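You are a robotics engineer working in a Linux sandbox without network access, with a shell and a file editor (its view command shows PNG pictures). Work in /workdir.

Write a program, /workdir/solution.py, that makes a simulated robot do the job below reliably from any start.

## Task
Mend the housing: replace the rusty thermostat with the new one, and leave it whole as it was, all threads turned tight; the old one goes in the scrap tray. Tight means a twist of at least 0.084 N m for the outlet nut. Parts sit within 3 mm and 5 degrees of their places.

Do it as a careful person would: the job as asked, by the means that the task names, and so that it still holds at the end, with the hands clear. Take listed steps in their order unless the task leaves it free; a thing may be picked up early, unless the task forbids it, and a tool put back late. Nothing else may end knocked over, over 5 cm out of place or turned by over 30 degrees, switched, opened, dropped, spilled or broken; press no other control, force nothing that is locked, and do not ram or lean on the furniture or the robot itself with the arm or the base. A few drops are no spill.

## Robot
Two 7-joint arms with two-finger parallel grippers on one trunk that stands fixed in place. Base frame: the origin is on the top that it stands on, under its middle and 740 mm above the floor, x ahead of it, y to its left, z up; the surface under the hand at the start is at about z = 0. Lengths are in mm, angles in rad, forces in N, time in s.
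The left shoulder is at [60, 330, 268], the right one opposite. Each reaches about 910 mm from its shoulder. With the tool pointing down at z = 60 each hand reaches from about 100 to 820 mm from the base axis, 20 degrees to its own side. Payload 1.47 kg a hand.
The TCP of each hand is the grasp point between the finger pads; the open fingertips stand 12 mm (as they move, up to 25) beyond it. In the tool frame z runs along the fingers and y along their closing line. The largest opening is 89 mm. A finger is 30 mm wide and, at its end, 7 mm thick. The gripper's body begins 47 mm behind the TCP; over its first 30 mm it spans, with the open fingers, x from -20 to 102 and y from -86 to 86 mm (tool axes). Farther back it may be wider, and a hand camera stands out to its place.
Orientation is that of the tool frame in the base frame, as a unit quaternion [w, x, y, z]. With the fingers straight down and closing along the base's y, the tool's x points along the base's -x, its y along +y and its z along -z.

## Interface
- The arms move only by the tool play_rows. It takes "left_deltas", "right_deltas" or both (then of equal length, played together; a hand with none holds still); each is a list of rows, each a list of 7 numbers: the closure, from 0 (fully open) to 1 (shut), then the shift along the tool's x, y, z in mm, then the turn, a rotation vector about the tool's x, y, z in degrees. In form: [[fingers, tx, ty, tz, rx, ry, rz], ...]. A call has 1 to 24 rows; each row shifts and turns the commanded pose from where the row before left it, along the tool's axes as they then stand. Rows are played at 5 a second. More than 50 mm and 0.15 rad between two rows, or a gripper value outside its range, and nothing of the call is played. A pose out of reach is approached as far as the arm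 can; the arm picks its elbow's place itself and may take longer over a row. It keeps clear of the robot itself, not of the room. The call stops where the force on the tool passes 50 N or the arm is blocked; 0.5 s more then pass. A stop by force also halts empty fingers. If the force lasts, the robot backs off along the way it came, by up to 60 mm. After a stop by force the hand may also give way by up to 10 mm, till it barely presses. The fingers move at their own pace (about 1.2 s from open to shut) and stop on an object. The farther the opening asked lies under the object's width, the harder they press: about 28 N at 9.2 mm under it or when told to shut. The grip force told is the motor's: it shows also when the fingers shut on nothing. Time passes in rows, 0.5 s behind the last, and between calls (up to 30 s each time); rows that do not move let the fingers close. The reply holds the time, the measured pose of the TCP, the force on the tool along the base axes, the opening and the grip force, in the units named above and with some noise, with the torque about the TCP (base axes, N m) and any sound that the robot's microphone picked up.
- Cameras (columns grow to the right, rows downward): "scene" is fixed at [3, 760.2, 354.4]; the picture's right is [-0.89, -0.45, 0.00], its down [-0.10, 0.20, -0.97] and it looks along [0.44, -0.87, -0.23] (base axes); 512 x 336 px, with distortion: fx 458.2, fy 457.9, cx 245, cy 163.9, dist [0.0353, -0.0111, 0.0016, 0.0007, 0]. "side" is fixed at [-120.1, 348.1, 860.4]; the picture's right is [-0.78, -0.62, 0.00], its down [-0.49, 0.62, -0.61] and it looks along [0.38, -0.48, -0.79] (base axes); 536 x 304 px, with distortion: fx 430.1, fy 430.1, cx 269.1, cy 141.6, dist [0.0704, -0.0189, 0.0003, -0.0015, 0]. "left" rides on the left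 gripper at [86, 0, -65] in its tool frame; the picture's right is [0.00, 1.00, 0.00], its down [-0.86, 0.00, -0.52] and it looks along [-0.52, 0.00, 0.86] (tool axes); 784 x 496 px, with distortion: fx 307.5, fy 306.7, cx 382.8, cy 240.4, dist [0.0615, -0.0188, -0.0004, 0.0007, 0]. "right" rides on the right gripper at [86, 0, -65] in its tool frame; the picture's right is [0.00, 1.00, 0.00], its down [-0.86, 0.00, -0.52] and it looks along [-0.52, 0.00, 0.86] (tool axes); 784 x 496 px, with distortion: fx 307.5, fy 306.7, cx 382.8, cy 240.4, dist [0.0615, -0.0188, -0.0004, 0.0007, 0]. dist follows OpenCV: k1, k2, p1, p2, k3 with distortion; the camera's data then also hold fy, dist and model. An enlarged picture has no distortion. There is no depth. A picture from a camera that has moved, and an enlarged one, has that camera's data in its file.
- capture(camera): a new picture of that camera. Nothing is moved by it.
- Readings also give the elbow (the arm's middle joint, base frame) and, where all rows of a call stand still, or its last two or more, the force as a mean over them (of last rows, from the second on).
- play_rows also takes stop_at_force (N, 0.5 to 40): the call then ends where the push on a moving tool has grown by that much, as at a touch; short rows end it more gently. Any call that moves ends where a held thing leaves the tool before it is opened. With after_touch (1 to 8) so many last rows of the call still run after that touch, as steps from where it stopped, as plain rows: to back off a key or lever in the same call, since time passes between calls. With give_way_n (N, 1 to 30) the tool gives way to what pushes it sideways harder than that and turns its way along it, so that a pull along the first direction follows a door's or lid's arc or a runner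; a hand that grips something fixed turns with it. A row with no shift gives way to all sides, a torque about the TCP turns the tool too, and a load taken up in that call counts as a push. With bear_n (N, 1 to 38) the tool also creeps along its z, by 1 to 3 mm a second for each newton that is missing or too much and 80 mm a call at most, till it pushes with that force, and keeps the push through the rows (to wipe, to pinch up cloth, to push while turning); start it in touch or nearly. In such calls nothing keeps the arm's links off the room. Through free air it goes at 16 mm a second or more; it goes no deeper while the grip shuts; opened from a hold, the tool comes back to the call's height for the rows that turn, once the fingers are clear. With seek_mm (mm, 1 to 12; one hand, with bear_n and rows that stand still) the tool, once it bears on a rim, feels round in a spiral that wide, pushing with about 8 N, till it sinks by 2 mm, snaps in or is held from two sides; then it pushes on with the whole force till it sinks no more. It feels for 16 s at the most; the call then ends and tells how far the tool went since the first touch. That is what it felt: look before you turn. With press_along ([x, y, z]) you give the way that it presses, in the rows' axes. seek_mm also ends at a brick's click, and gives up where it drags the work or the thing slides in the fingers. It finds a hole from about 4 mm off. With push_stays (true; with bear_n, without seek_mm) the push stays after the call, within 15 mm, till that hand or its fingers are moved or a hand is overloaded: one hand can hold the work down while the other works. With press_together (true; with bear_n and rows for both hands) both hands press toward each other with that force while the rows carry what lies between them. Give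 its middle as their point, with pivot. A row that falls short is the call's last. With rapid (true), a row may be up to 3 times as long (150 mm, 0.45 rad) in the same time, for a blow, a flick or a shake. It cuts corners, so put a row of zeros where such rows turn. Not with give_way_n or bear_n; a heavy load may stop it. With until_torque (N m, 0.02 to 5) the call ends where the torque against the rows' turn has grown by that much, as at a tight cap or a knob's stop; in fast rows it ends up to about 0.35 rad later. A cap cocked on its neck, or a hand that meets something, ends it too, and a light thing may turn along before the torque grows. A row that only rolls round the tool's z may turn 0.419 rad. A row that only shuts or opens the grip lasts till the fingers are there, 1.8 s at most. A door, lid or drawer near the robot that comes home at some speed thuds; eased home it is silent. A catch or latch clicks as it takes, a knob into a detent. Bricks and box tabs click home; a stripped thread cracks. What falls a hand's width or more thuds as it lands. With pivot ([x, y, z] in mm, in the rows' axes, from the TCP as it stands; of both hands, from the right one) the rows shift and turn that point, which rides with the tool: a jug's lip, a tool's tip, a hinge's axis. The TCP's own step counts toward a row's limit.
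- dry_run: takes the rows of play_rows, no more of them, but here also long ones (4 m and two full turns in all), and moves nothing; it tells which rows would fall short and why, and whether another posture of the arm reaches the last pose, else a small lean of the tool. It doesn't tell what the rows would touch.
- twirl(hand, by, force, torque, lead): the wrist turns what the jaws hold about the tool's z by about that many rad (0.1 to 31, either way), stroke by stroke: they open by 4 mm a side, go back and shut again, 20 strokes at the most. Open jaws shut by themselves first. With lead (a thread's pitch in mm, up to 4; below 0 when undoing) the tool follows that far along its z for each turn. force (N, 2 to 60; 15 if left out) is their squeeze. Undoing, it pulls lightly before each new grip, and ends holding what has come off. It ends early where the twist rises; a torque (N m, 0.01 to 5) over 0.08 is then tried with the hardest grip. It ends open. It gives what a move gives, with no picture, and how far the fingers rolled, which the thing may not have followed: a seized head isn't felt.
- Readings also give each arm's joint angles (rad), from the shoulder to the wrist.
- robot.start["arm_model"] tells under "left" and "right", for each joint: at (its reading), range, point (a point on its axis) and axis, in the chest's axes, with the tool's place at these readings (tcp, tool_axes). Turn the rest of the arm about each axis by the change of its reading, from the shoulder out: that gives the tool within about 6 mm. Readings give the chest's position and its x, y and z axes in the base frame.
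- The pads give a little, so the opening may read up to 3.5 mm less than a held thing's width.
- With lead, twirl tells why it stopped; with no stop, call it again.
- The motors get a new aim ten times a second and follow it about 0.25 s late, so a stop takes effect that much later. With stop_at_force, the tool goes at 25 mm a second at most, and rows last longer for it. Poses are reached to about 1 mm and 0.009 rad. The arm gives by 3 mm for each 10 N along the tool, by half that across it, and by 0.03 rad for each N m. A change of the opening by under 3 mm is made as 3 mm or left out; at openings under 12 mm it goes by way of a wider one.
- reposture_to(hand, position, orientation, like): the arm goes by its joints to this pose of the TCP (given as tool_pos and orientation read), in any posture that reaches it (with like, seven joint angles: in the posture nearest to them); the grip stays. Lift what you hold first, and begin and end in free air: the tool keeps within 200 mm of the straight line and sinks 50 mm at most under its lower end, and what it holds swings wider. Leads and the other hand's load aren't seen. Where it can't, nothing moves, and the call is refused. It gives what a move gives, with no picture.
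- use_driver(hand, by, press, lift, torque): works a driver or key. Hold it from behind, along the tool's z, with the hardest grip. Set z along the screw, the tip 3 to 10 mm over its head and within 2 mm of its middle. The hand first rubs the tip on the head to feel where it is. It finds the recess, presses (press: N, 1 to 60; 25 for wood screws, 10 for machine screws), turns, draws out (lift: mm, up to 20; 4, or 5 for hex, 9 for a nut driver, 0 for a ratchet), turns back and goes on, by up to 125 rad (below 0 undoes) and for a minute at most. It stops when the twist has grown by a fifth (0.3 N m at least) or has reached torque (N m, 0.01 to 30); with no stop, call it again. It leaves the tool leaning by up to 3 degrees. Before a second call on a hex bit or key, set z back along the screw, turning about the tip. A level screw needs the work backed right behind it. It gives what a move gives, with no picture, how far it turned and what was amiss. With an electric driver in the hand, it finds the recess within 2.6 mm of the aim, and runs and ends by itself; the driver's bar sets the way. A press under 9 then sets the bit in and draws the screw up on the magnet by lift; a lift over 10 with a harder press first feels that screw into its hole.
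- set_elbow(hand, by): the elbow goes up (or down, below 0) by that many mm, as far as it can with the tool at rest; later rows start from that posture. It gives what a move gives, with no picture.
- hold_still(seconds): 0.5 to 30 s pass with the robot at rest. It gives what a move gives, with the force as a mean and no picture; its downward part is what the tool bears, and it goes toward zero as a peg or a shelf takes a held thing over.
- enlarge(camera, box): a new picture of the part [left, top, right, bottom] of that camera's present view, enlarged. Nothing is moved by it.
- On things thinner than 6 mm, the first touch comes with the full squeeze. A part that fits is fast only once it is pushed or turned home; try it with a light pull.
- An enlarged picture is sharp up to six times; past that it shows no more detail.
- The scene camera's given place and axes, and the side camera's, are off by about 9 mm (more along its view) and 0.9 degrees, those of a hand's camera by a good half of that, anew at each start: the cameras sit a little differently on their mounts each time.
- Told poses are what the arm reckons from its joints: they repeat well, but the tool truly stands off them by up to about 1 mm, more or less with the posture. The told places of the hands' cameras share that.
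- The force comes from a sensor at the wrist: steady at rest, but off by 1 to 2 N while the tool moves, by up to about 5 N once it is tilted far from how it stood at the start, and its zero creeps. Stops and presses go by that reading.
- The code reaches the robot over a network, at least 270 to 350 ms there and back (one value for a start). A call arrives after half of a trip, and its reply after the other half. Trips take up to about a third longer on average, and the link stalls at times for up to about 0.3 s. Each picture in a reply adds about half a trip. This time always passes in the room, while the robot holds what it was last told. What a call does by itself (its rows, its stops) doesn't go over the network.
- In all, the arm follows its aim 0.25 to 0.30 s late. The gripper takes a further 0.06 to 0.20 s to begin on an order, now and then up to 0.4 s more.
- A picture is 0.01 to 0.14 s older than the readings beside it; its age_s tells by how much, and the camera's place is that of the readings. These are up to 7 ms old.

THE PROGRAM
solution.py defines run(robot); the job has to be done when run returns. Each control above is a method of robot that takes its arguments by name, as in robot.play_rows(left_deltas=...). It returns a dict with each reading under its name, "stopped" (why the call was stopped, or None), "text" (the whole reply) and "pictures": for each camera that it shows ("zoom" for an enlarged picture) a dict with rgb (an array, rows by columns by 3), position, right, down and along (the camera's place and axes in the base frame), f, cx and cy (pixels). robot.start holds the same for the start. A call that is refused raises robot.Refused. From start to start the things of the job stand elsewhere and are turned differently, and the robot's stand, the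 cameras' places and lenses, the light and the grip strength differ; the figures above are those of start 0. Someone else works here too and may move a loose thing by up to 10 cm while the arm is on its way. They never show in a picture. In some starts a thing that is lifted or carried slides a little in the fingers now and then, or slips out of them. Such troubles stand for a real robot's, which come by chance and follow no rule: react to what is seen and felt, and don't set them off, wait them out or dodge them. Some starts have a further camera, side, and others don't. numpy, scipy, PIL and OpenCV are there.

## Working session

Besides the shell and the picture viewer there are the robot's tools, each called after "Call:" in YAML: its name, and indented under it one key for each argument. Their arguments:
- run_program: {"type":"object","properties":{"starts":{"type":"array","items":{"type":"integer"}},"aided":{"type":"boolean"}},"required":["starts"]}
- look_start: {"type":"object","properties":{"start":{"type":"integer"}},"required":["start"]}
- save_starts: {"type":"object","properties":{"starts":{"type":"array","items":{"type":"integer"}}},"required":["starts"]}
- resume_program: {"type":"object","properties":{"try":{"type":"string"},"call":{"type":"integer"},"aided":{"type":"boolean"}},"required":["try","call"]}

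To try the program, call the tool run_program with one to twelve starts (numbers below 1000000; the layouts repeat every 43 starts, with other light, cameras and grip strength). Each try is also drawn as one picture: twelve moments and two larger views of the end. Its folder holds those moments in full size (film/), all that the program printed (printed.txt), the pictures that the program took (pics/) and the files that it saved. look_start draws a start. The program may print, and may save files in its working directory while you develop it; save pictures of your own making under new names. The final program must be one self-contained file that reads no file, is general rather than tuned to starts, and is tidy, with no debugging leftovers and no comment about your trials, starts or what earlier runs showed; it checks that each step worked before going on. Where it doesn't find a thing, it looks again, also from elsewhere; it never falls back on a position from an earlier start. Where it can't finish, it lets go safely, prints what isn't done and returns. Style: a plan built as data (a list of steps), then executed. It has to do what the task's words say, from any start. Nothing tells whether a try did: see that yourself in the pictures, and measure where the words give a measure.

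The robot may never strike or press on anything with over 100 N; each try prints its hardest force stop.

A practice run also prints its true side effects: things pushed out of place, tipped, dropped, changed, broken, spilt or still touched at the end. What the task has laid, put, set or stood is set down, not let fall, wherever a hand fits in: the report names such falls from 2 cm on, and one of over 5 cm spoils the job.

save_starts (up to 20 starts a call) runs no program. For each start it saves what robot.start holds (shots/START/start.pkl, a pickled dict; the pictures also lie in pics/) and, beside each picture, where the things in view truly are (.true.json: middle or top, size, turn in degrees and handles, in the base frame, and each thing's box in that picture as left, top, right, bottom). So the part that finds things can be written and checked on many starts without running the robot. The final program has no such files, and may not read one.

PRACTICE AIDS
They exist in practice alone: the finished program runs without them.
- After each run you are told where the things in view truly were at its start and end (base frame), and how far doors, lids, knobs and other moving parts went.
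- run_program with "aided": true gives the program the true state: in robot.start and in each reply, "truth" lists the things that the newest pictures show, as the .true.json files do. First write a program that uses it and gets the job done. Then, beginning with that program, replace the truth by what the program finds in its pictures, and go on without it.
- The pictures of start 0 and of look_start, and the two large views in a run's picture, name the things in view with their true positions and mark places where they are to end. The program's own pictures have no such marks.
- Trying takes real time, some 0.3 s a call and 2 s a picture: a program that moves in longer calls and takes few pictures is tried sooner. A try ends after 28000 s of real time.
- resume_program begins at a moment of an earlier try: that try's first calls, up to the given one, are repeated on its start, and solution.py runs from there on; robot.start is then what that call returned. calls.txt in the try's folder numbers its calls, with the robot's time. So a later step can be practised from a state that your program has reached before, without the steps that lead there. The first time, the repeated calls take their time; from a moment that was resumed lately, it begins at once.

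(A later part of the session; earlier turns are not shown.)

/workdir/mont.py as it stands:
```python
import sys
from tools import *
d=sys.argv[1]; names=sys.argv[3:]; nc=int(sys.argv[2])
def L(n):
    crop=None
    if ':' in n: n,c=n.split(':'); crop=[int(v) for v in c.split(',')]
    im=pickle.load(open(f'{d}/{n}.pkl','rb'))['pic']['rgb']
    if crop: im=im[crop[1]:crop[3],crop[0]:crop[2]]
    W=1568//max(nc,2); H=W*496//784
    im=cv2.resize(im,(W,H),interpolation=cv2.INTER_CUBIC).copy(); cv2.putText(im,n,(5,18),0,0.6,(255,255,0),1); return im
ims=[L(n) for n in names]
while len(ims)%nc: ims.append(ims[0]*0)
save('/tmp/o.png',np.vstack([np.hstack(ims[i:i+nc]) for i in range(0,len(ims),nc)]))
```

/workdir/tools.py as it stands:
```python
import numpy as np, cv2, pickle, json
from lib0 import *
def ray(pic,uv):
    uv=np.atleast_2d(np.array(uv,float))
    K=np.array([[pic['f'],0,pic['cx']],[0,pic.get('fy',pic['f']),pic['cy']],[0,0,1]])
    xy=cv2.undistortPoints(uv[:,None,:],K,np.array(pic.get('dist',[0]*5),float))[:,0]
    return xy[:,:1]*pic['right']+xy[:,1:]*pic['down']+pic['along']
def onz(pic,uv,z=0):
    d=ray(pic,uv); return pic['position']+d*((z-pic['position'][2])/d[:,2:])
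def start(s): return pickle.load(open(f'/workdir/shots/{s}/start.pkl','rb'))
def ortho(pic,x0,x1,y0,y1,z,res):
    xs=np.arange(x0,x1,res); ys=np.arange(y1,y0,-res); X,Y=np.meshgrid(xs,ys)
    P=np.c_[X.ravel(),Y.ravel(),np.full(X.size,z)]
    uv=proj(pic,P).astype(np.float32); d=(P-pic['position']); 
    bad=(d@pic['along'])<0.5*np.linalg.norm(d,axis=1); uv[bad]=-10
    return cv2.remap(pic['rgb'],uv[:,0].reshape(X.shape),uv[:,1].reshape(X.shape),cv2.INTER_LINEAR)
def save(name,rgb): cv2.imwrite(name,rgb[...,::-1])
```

```bash
cd /workdir; python3 mont.py runs/003_start0 2 a0 a1 a2 a3 && cp /tmp/o.png /tmp/o1.png; python3 mont.py runs/011_start3 2 e0 t0 t2 t3 p0 p1 && cp /tmp/o.png /tmp/o2.png; python3 mont.py runs/010_start3 2 held nut0 o0 o3 o5 g2 && cp /tmp/o.png /tmp/o3.png; nproc; free -m; python3 -c "import cv2,scipy,numpy;print(cv2.__version__,scipy.__version__,numpy.__version__)"
```

```text
2
               total        used        free      shared  buff/cache   available
Mem:            3984         322        3435          13         445        3662
Swap:              0           0           0
4.12.0 1.16.1 2.3.5
```

View /tmp/o1.png

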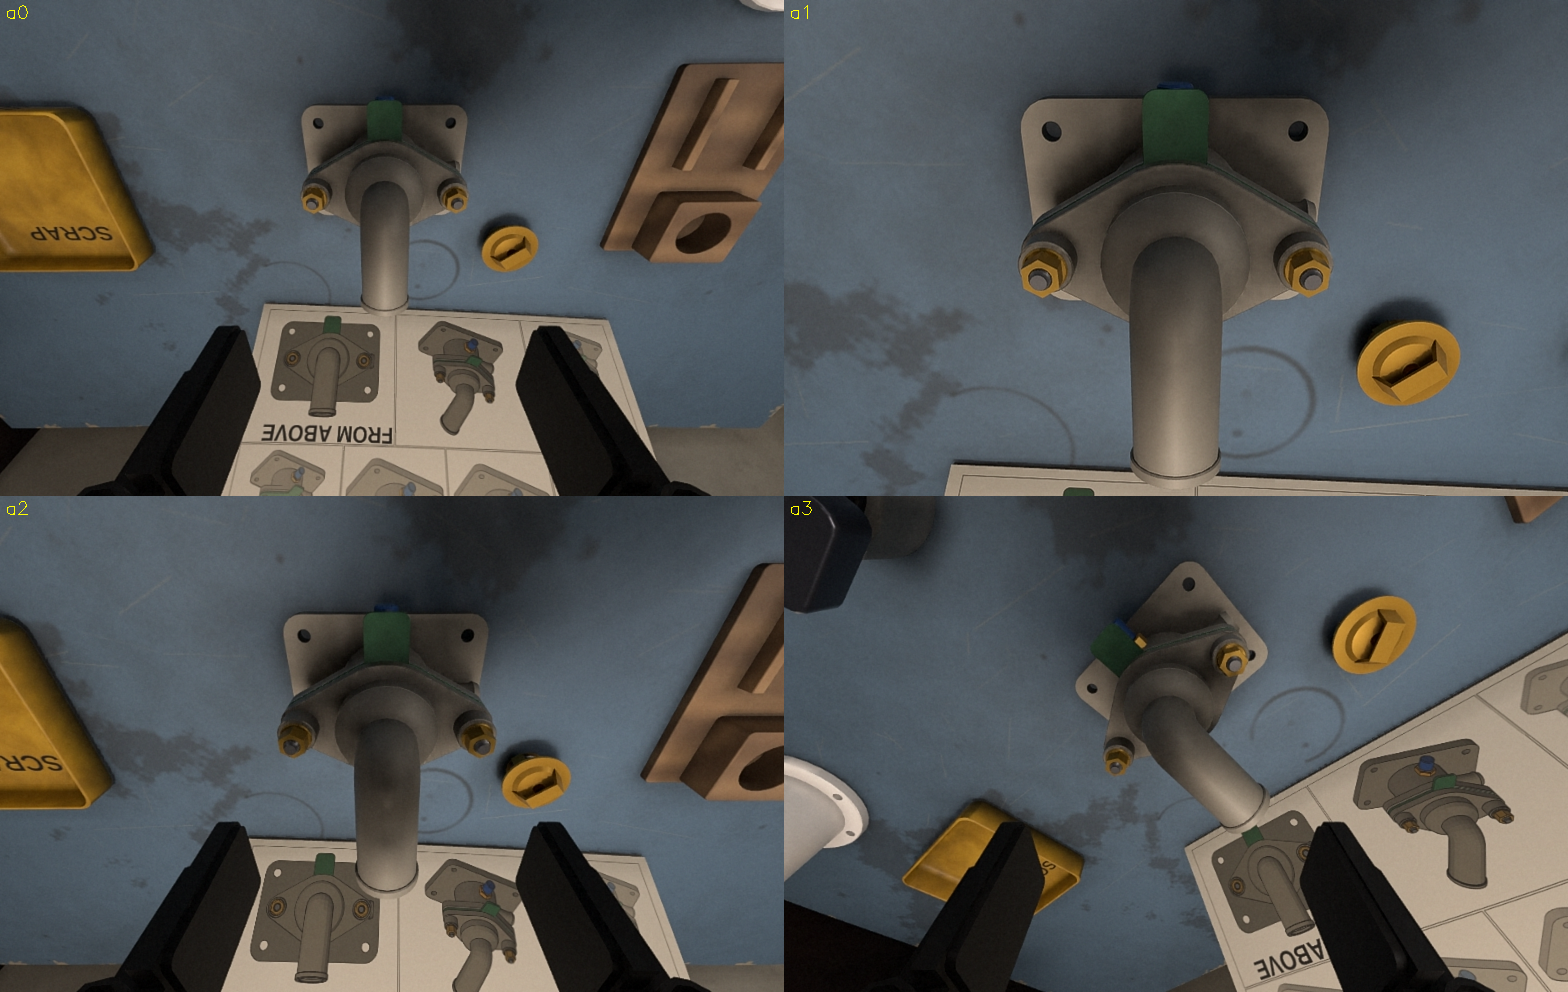

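View /tmp/o2.png

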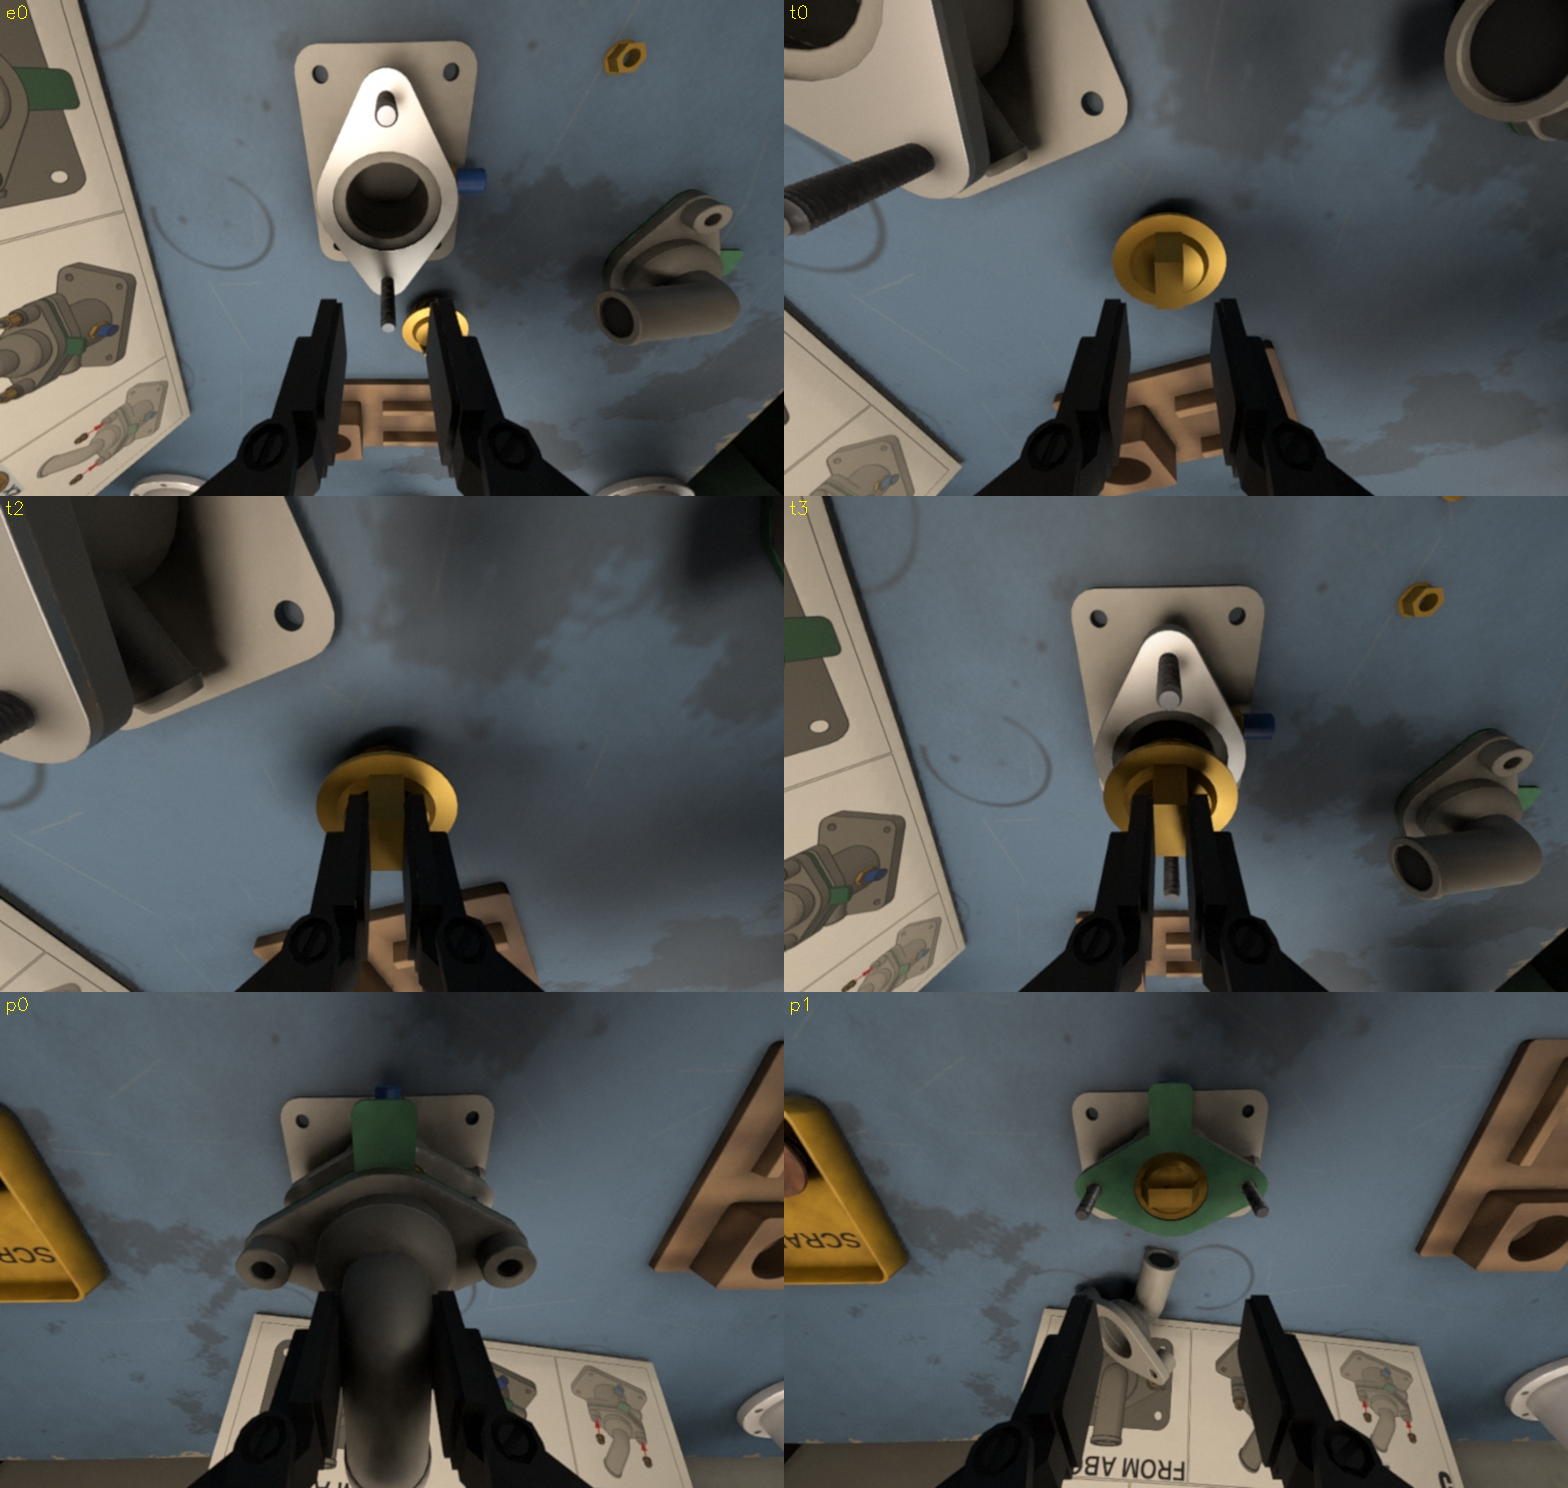

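View /tmp/o3.png

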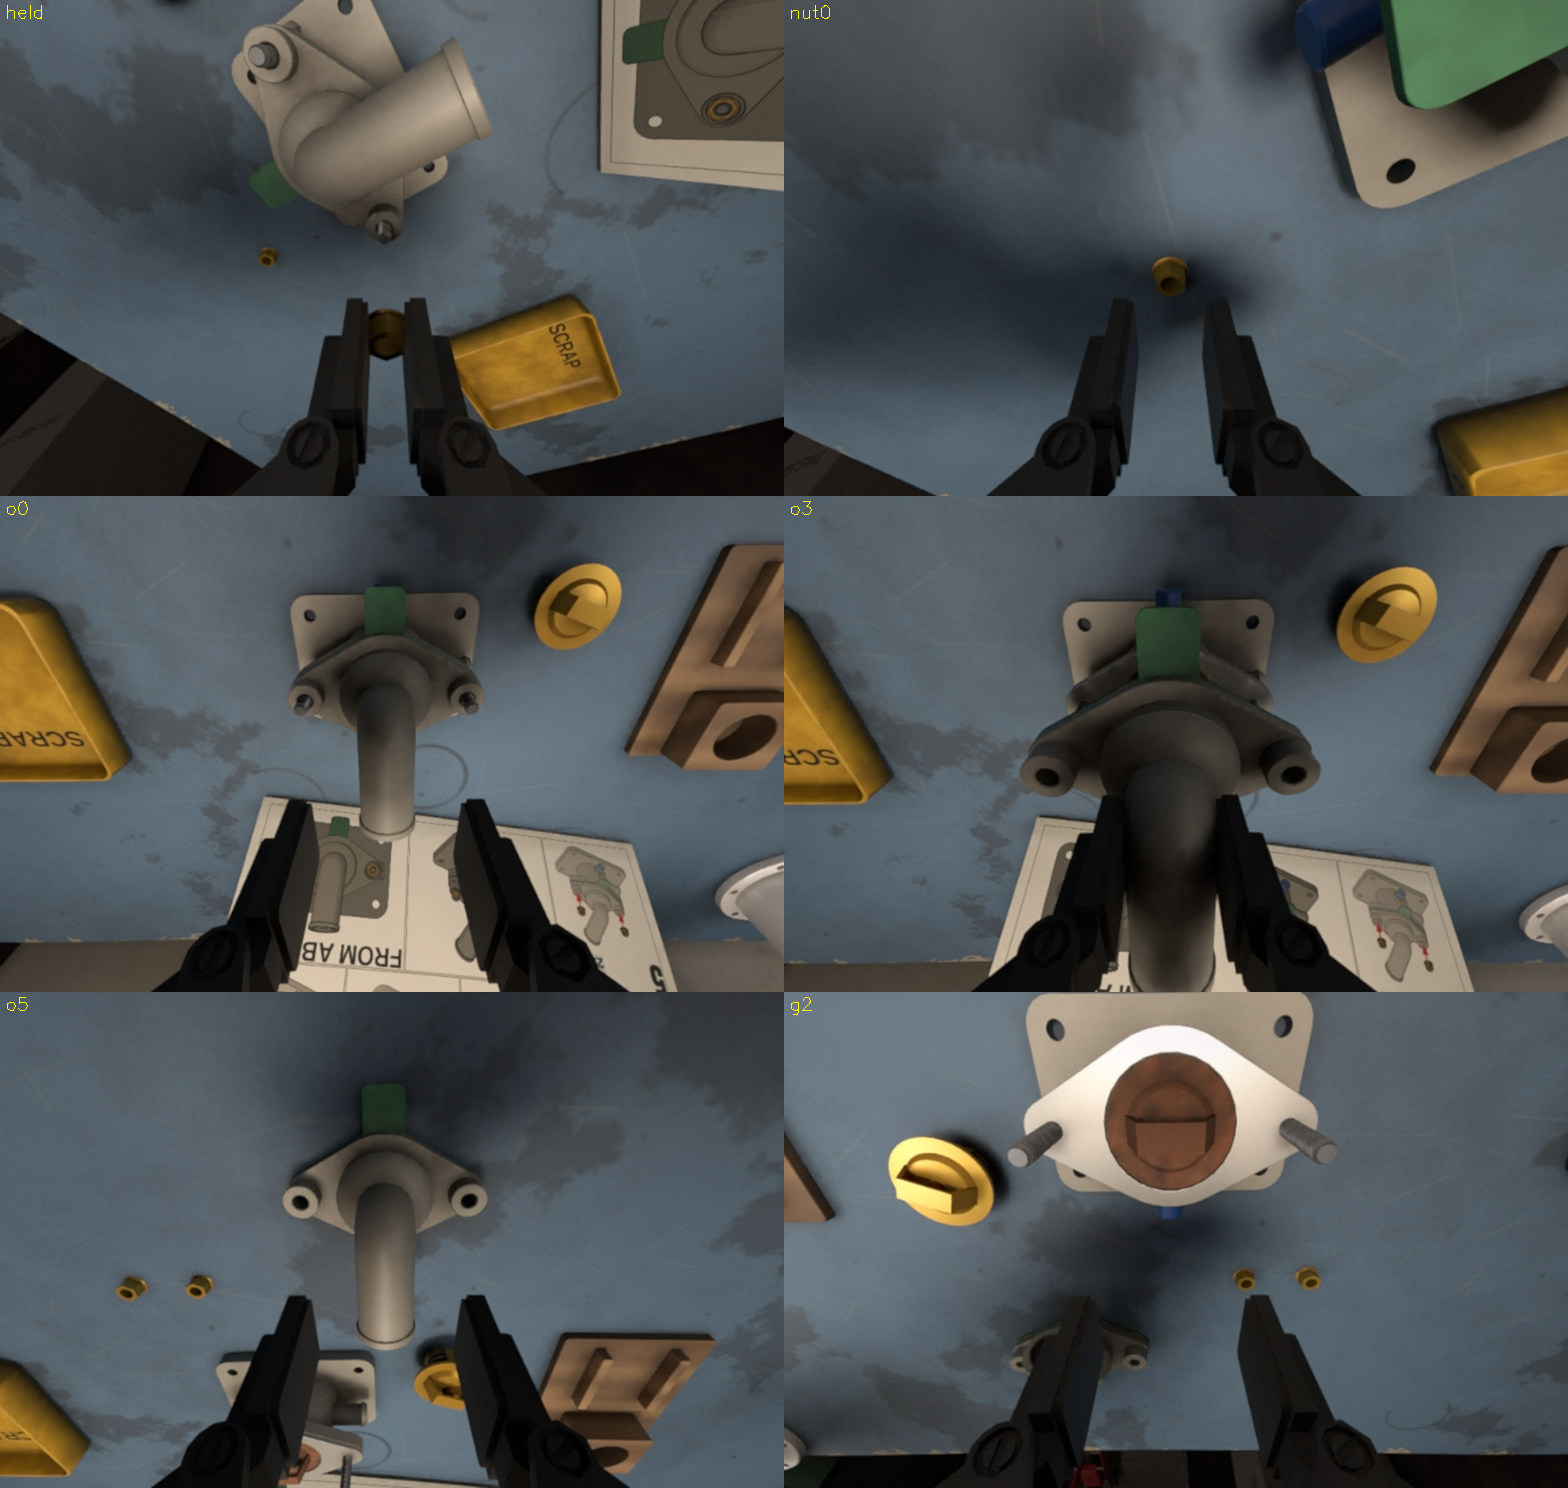

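```bash
cd /workdir; ls runs/003_start0/*.pkl runs/005_start0/*.pkl | xargs -n1 basename | tr '\n' ' '; python3 - <<'E'
import pickle
d=pickle.load(open('runs/011_start3/e0.pkl','rb'))
print({k:v for k,v in d['pic'].items() if k!='rgb'})
print({k:v for k,v in d['st'].items() if k not in('pictures','truth','arm_model')})
d=pickle.load(open('runs/011_start3/e1.pkl','rb'))
print({k:v for k,v in d['pic'].items() if k!='rgb'},d['pic']['rgb'].shape)
d=pickle.load(open('runs/003_start0/a0.pkl','rb'))
print(d.keys(),d['st'].keys())
E
python3 mont.py runs/005_start0 2 b0 b1 b2 b3 b4 b5 && cp /tmp/o.png /tmp/o1.png; python3 mont.py runs/011_start3 2 e1 t1 t5 r0 r2 r5 && cp /tmp/o.png /tmp/o2.png
```

```text
a0.pkl a1.pkl a2.pkl a3.pkl a4.pkl a5.pkl a6.pkl b0.pkl b1.pkl b2.pkl b3.pkl b4.pkl b5.pkl f0.pkl f100.pkl f20.pkl f40.pkl f60.pkl f70.pkl f85.pkl s1.pkl {'position': array([616.6,  29.8, 214.4]), 'right': array([-0.0025, -1.    , -0.0046]), 'down': array([-8.550e-01, -1.000e-04,  5.186e-01]), 'along': array([-0.5186,  0.0052, -0.855 ]), 'f': 307.5, 'cx': 382.8, 'cy': 240.4, 'fy': 306.7, 'dist': array([ 0.0615, -0.0188, -0.0004,  0.0007,  0.    ]), 'model': 'radial', 'age_s': 0.113}
{'stopped': None, 'text': 'taken', 'time': 246.6, 'left_tool_pos': [379.8, 300.1, 450.3], 'left_orientation': [0.0, 0.0, 1.0, 0.0], 'left_wrist_force': [0.0, -0.3, -0.1], 'left_wrist_torque': [0.04, 0.0, -0.01], 'left_gripper_width': 88.8, 'left_grip_force': 0.1, 'left_joint angles': [0.407, -0.45, -0.208, 1.815, -0.093, 1.768, -2.943], 'left_elbow': [-10.0, 372.1, 554.3], 'right_tool_pos': [530.2, 30.4, 149.7], 'right_orientation': [-0.003, 1.0, -0.001, -0.001], 'right_wrist_force': [0.2, -0.1, -0.2], 'right_wrist_torque': [0.04, 0.03, 0.0], 'right_gripper_width': 30.0, 'right_grip_force': 0.0, 'right_joint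 angles': [0.819, 0.489, -0.204, 1.621, 0.115, 1.042, 0.583], 'right_elbow': [192.9, -204.0, 502.9], "right joints allow a turn about the tool's z of": [2.967, -3.84], 'chest position': [0.1, -0.0, 268.0], 'chest axes': [[1.0, 0.0, 0.0], [0.0, 1.0, 0.0], [0.0, 0.0, 1.0]], 'taken': '', 'left_mean force': [0.01, -0.22, -0.18], 'right_mean force': [0.39, 0.06, 0.31], 'stopped in row 4 (right hand)': "the force on the tool changed by as much as was asked; the commanded pose now lies on the row's line, as far along as the tool got"}
{'position': array([616.9,  29.7, 214.5]), 'right': array([-0.0029, -1.    , -0.0047]), 'down': array([-8.551e-01,  1.000e-04,  5.184e-01]), 'along': array([-0.5184,  0.0055, -0.8551]), 'f': 817.5, 'cx': 390.5, 'cy': 360.3, 'age_s': 0.131} (501, 784, 3)
dict_keys(['pic', 'st']) dict_keys(['stopped', 'text', 'taken', 'truth'])
```

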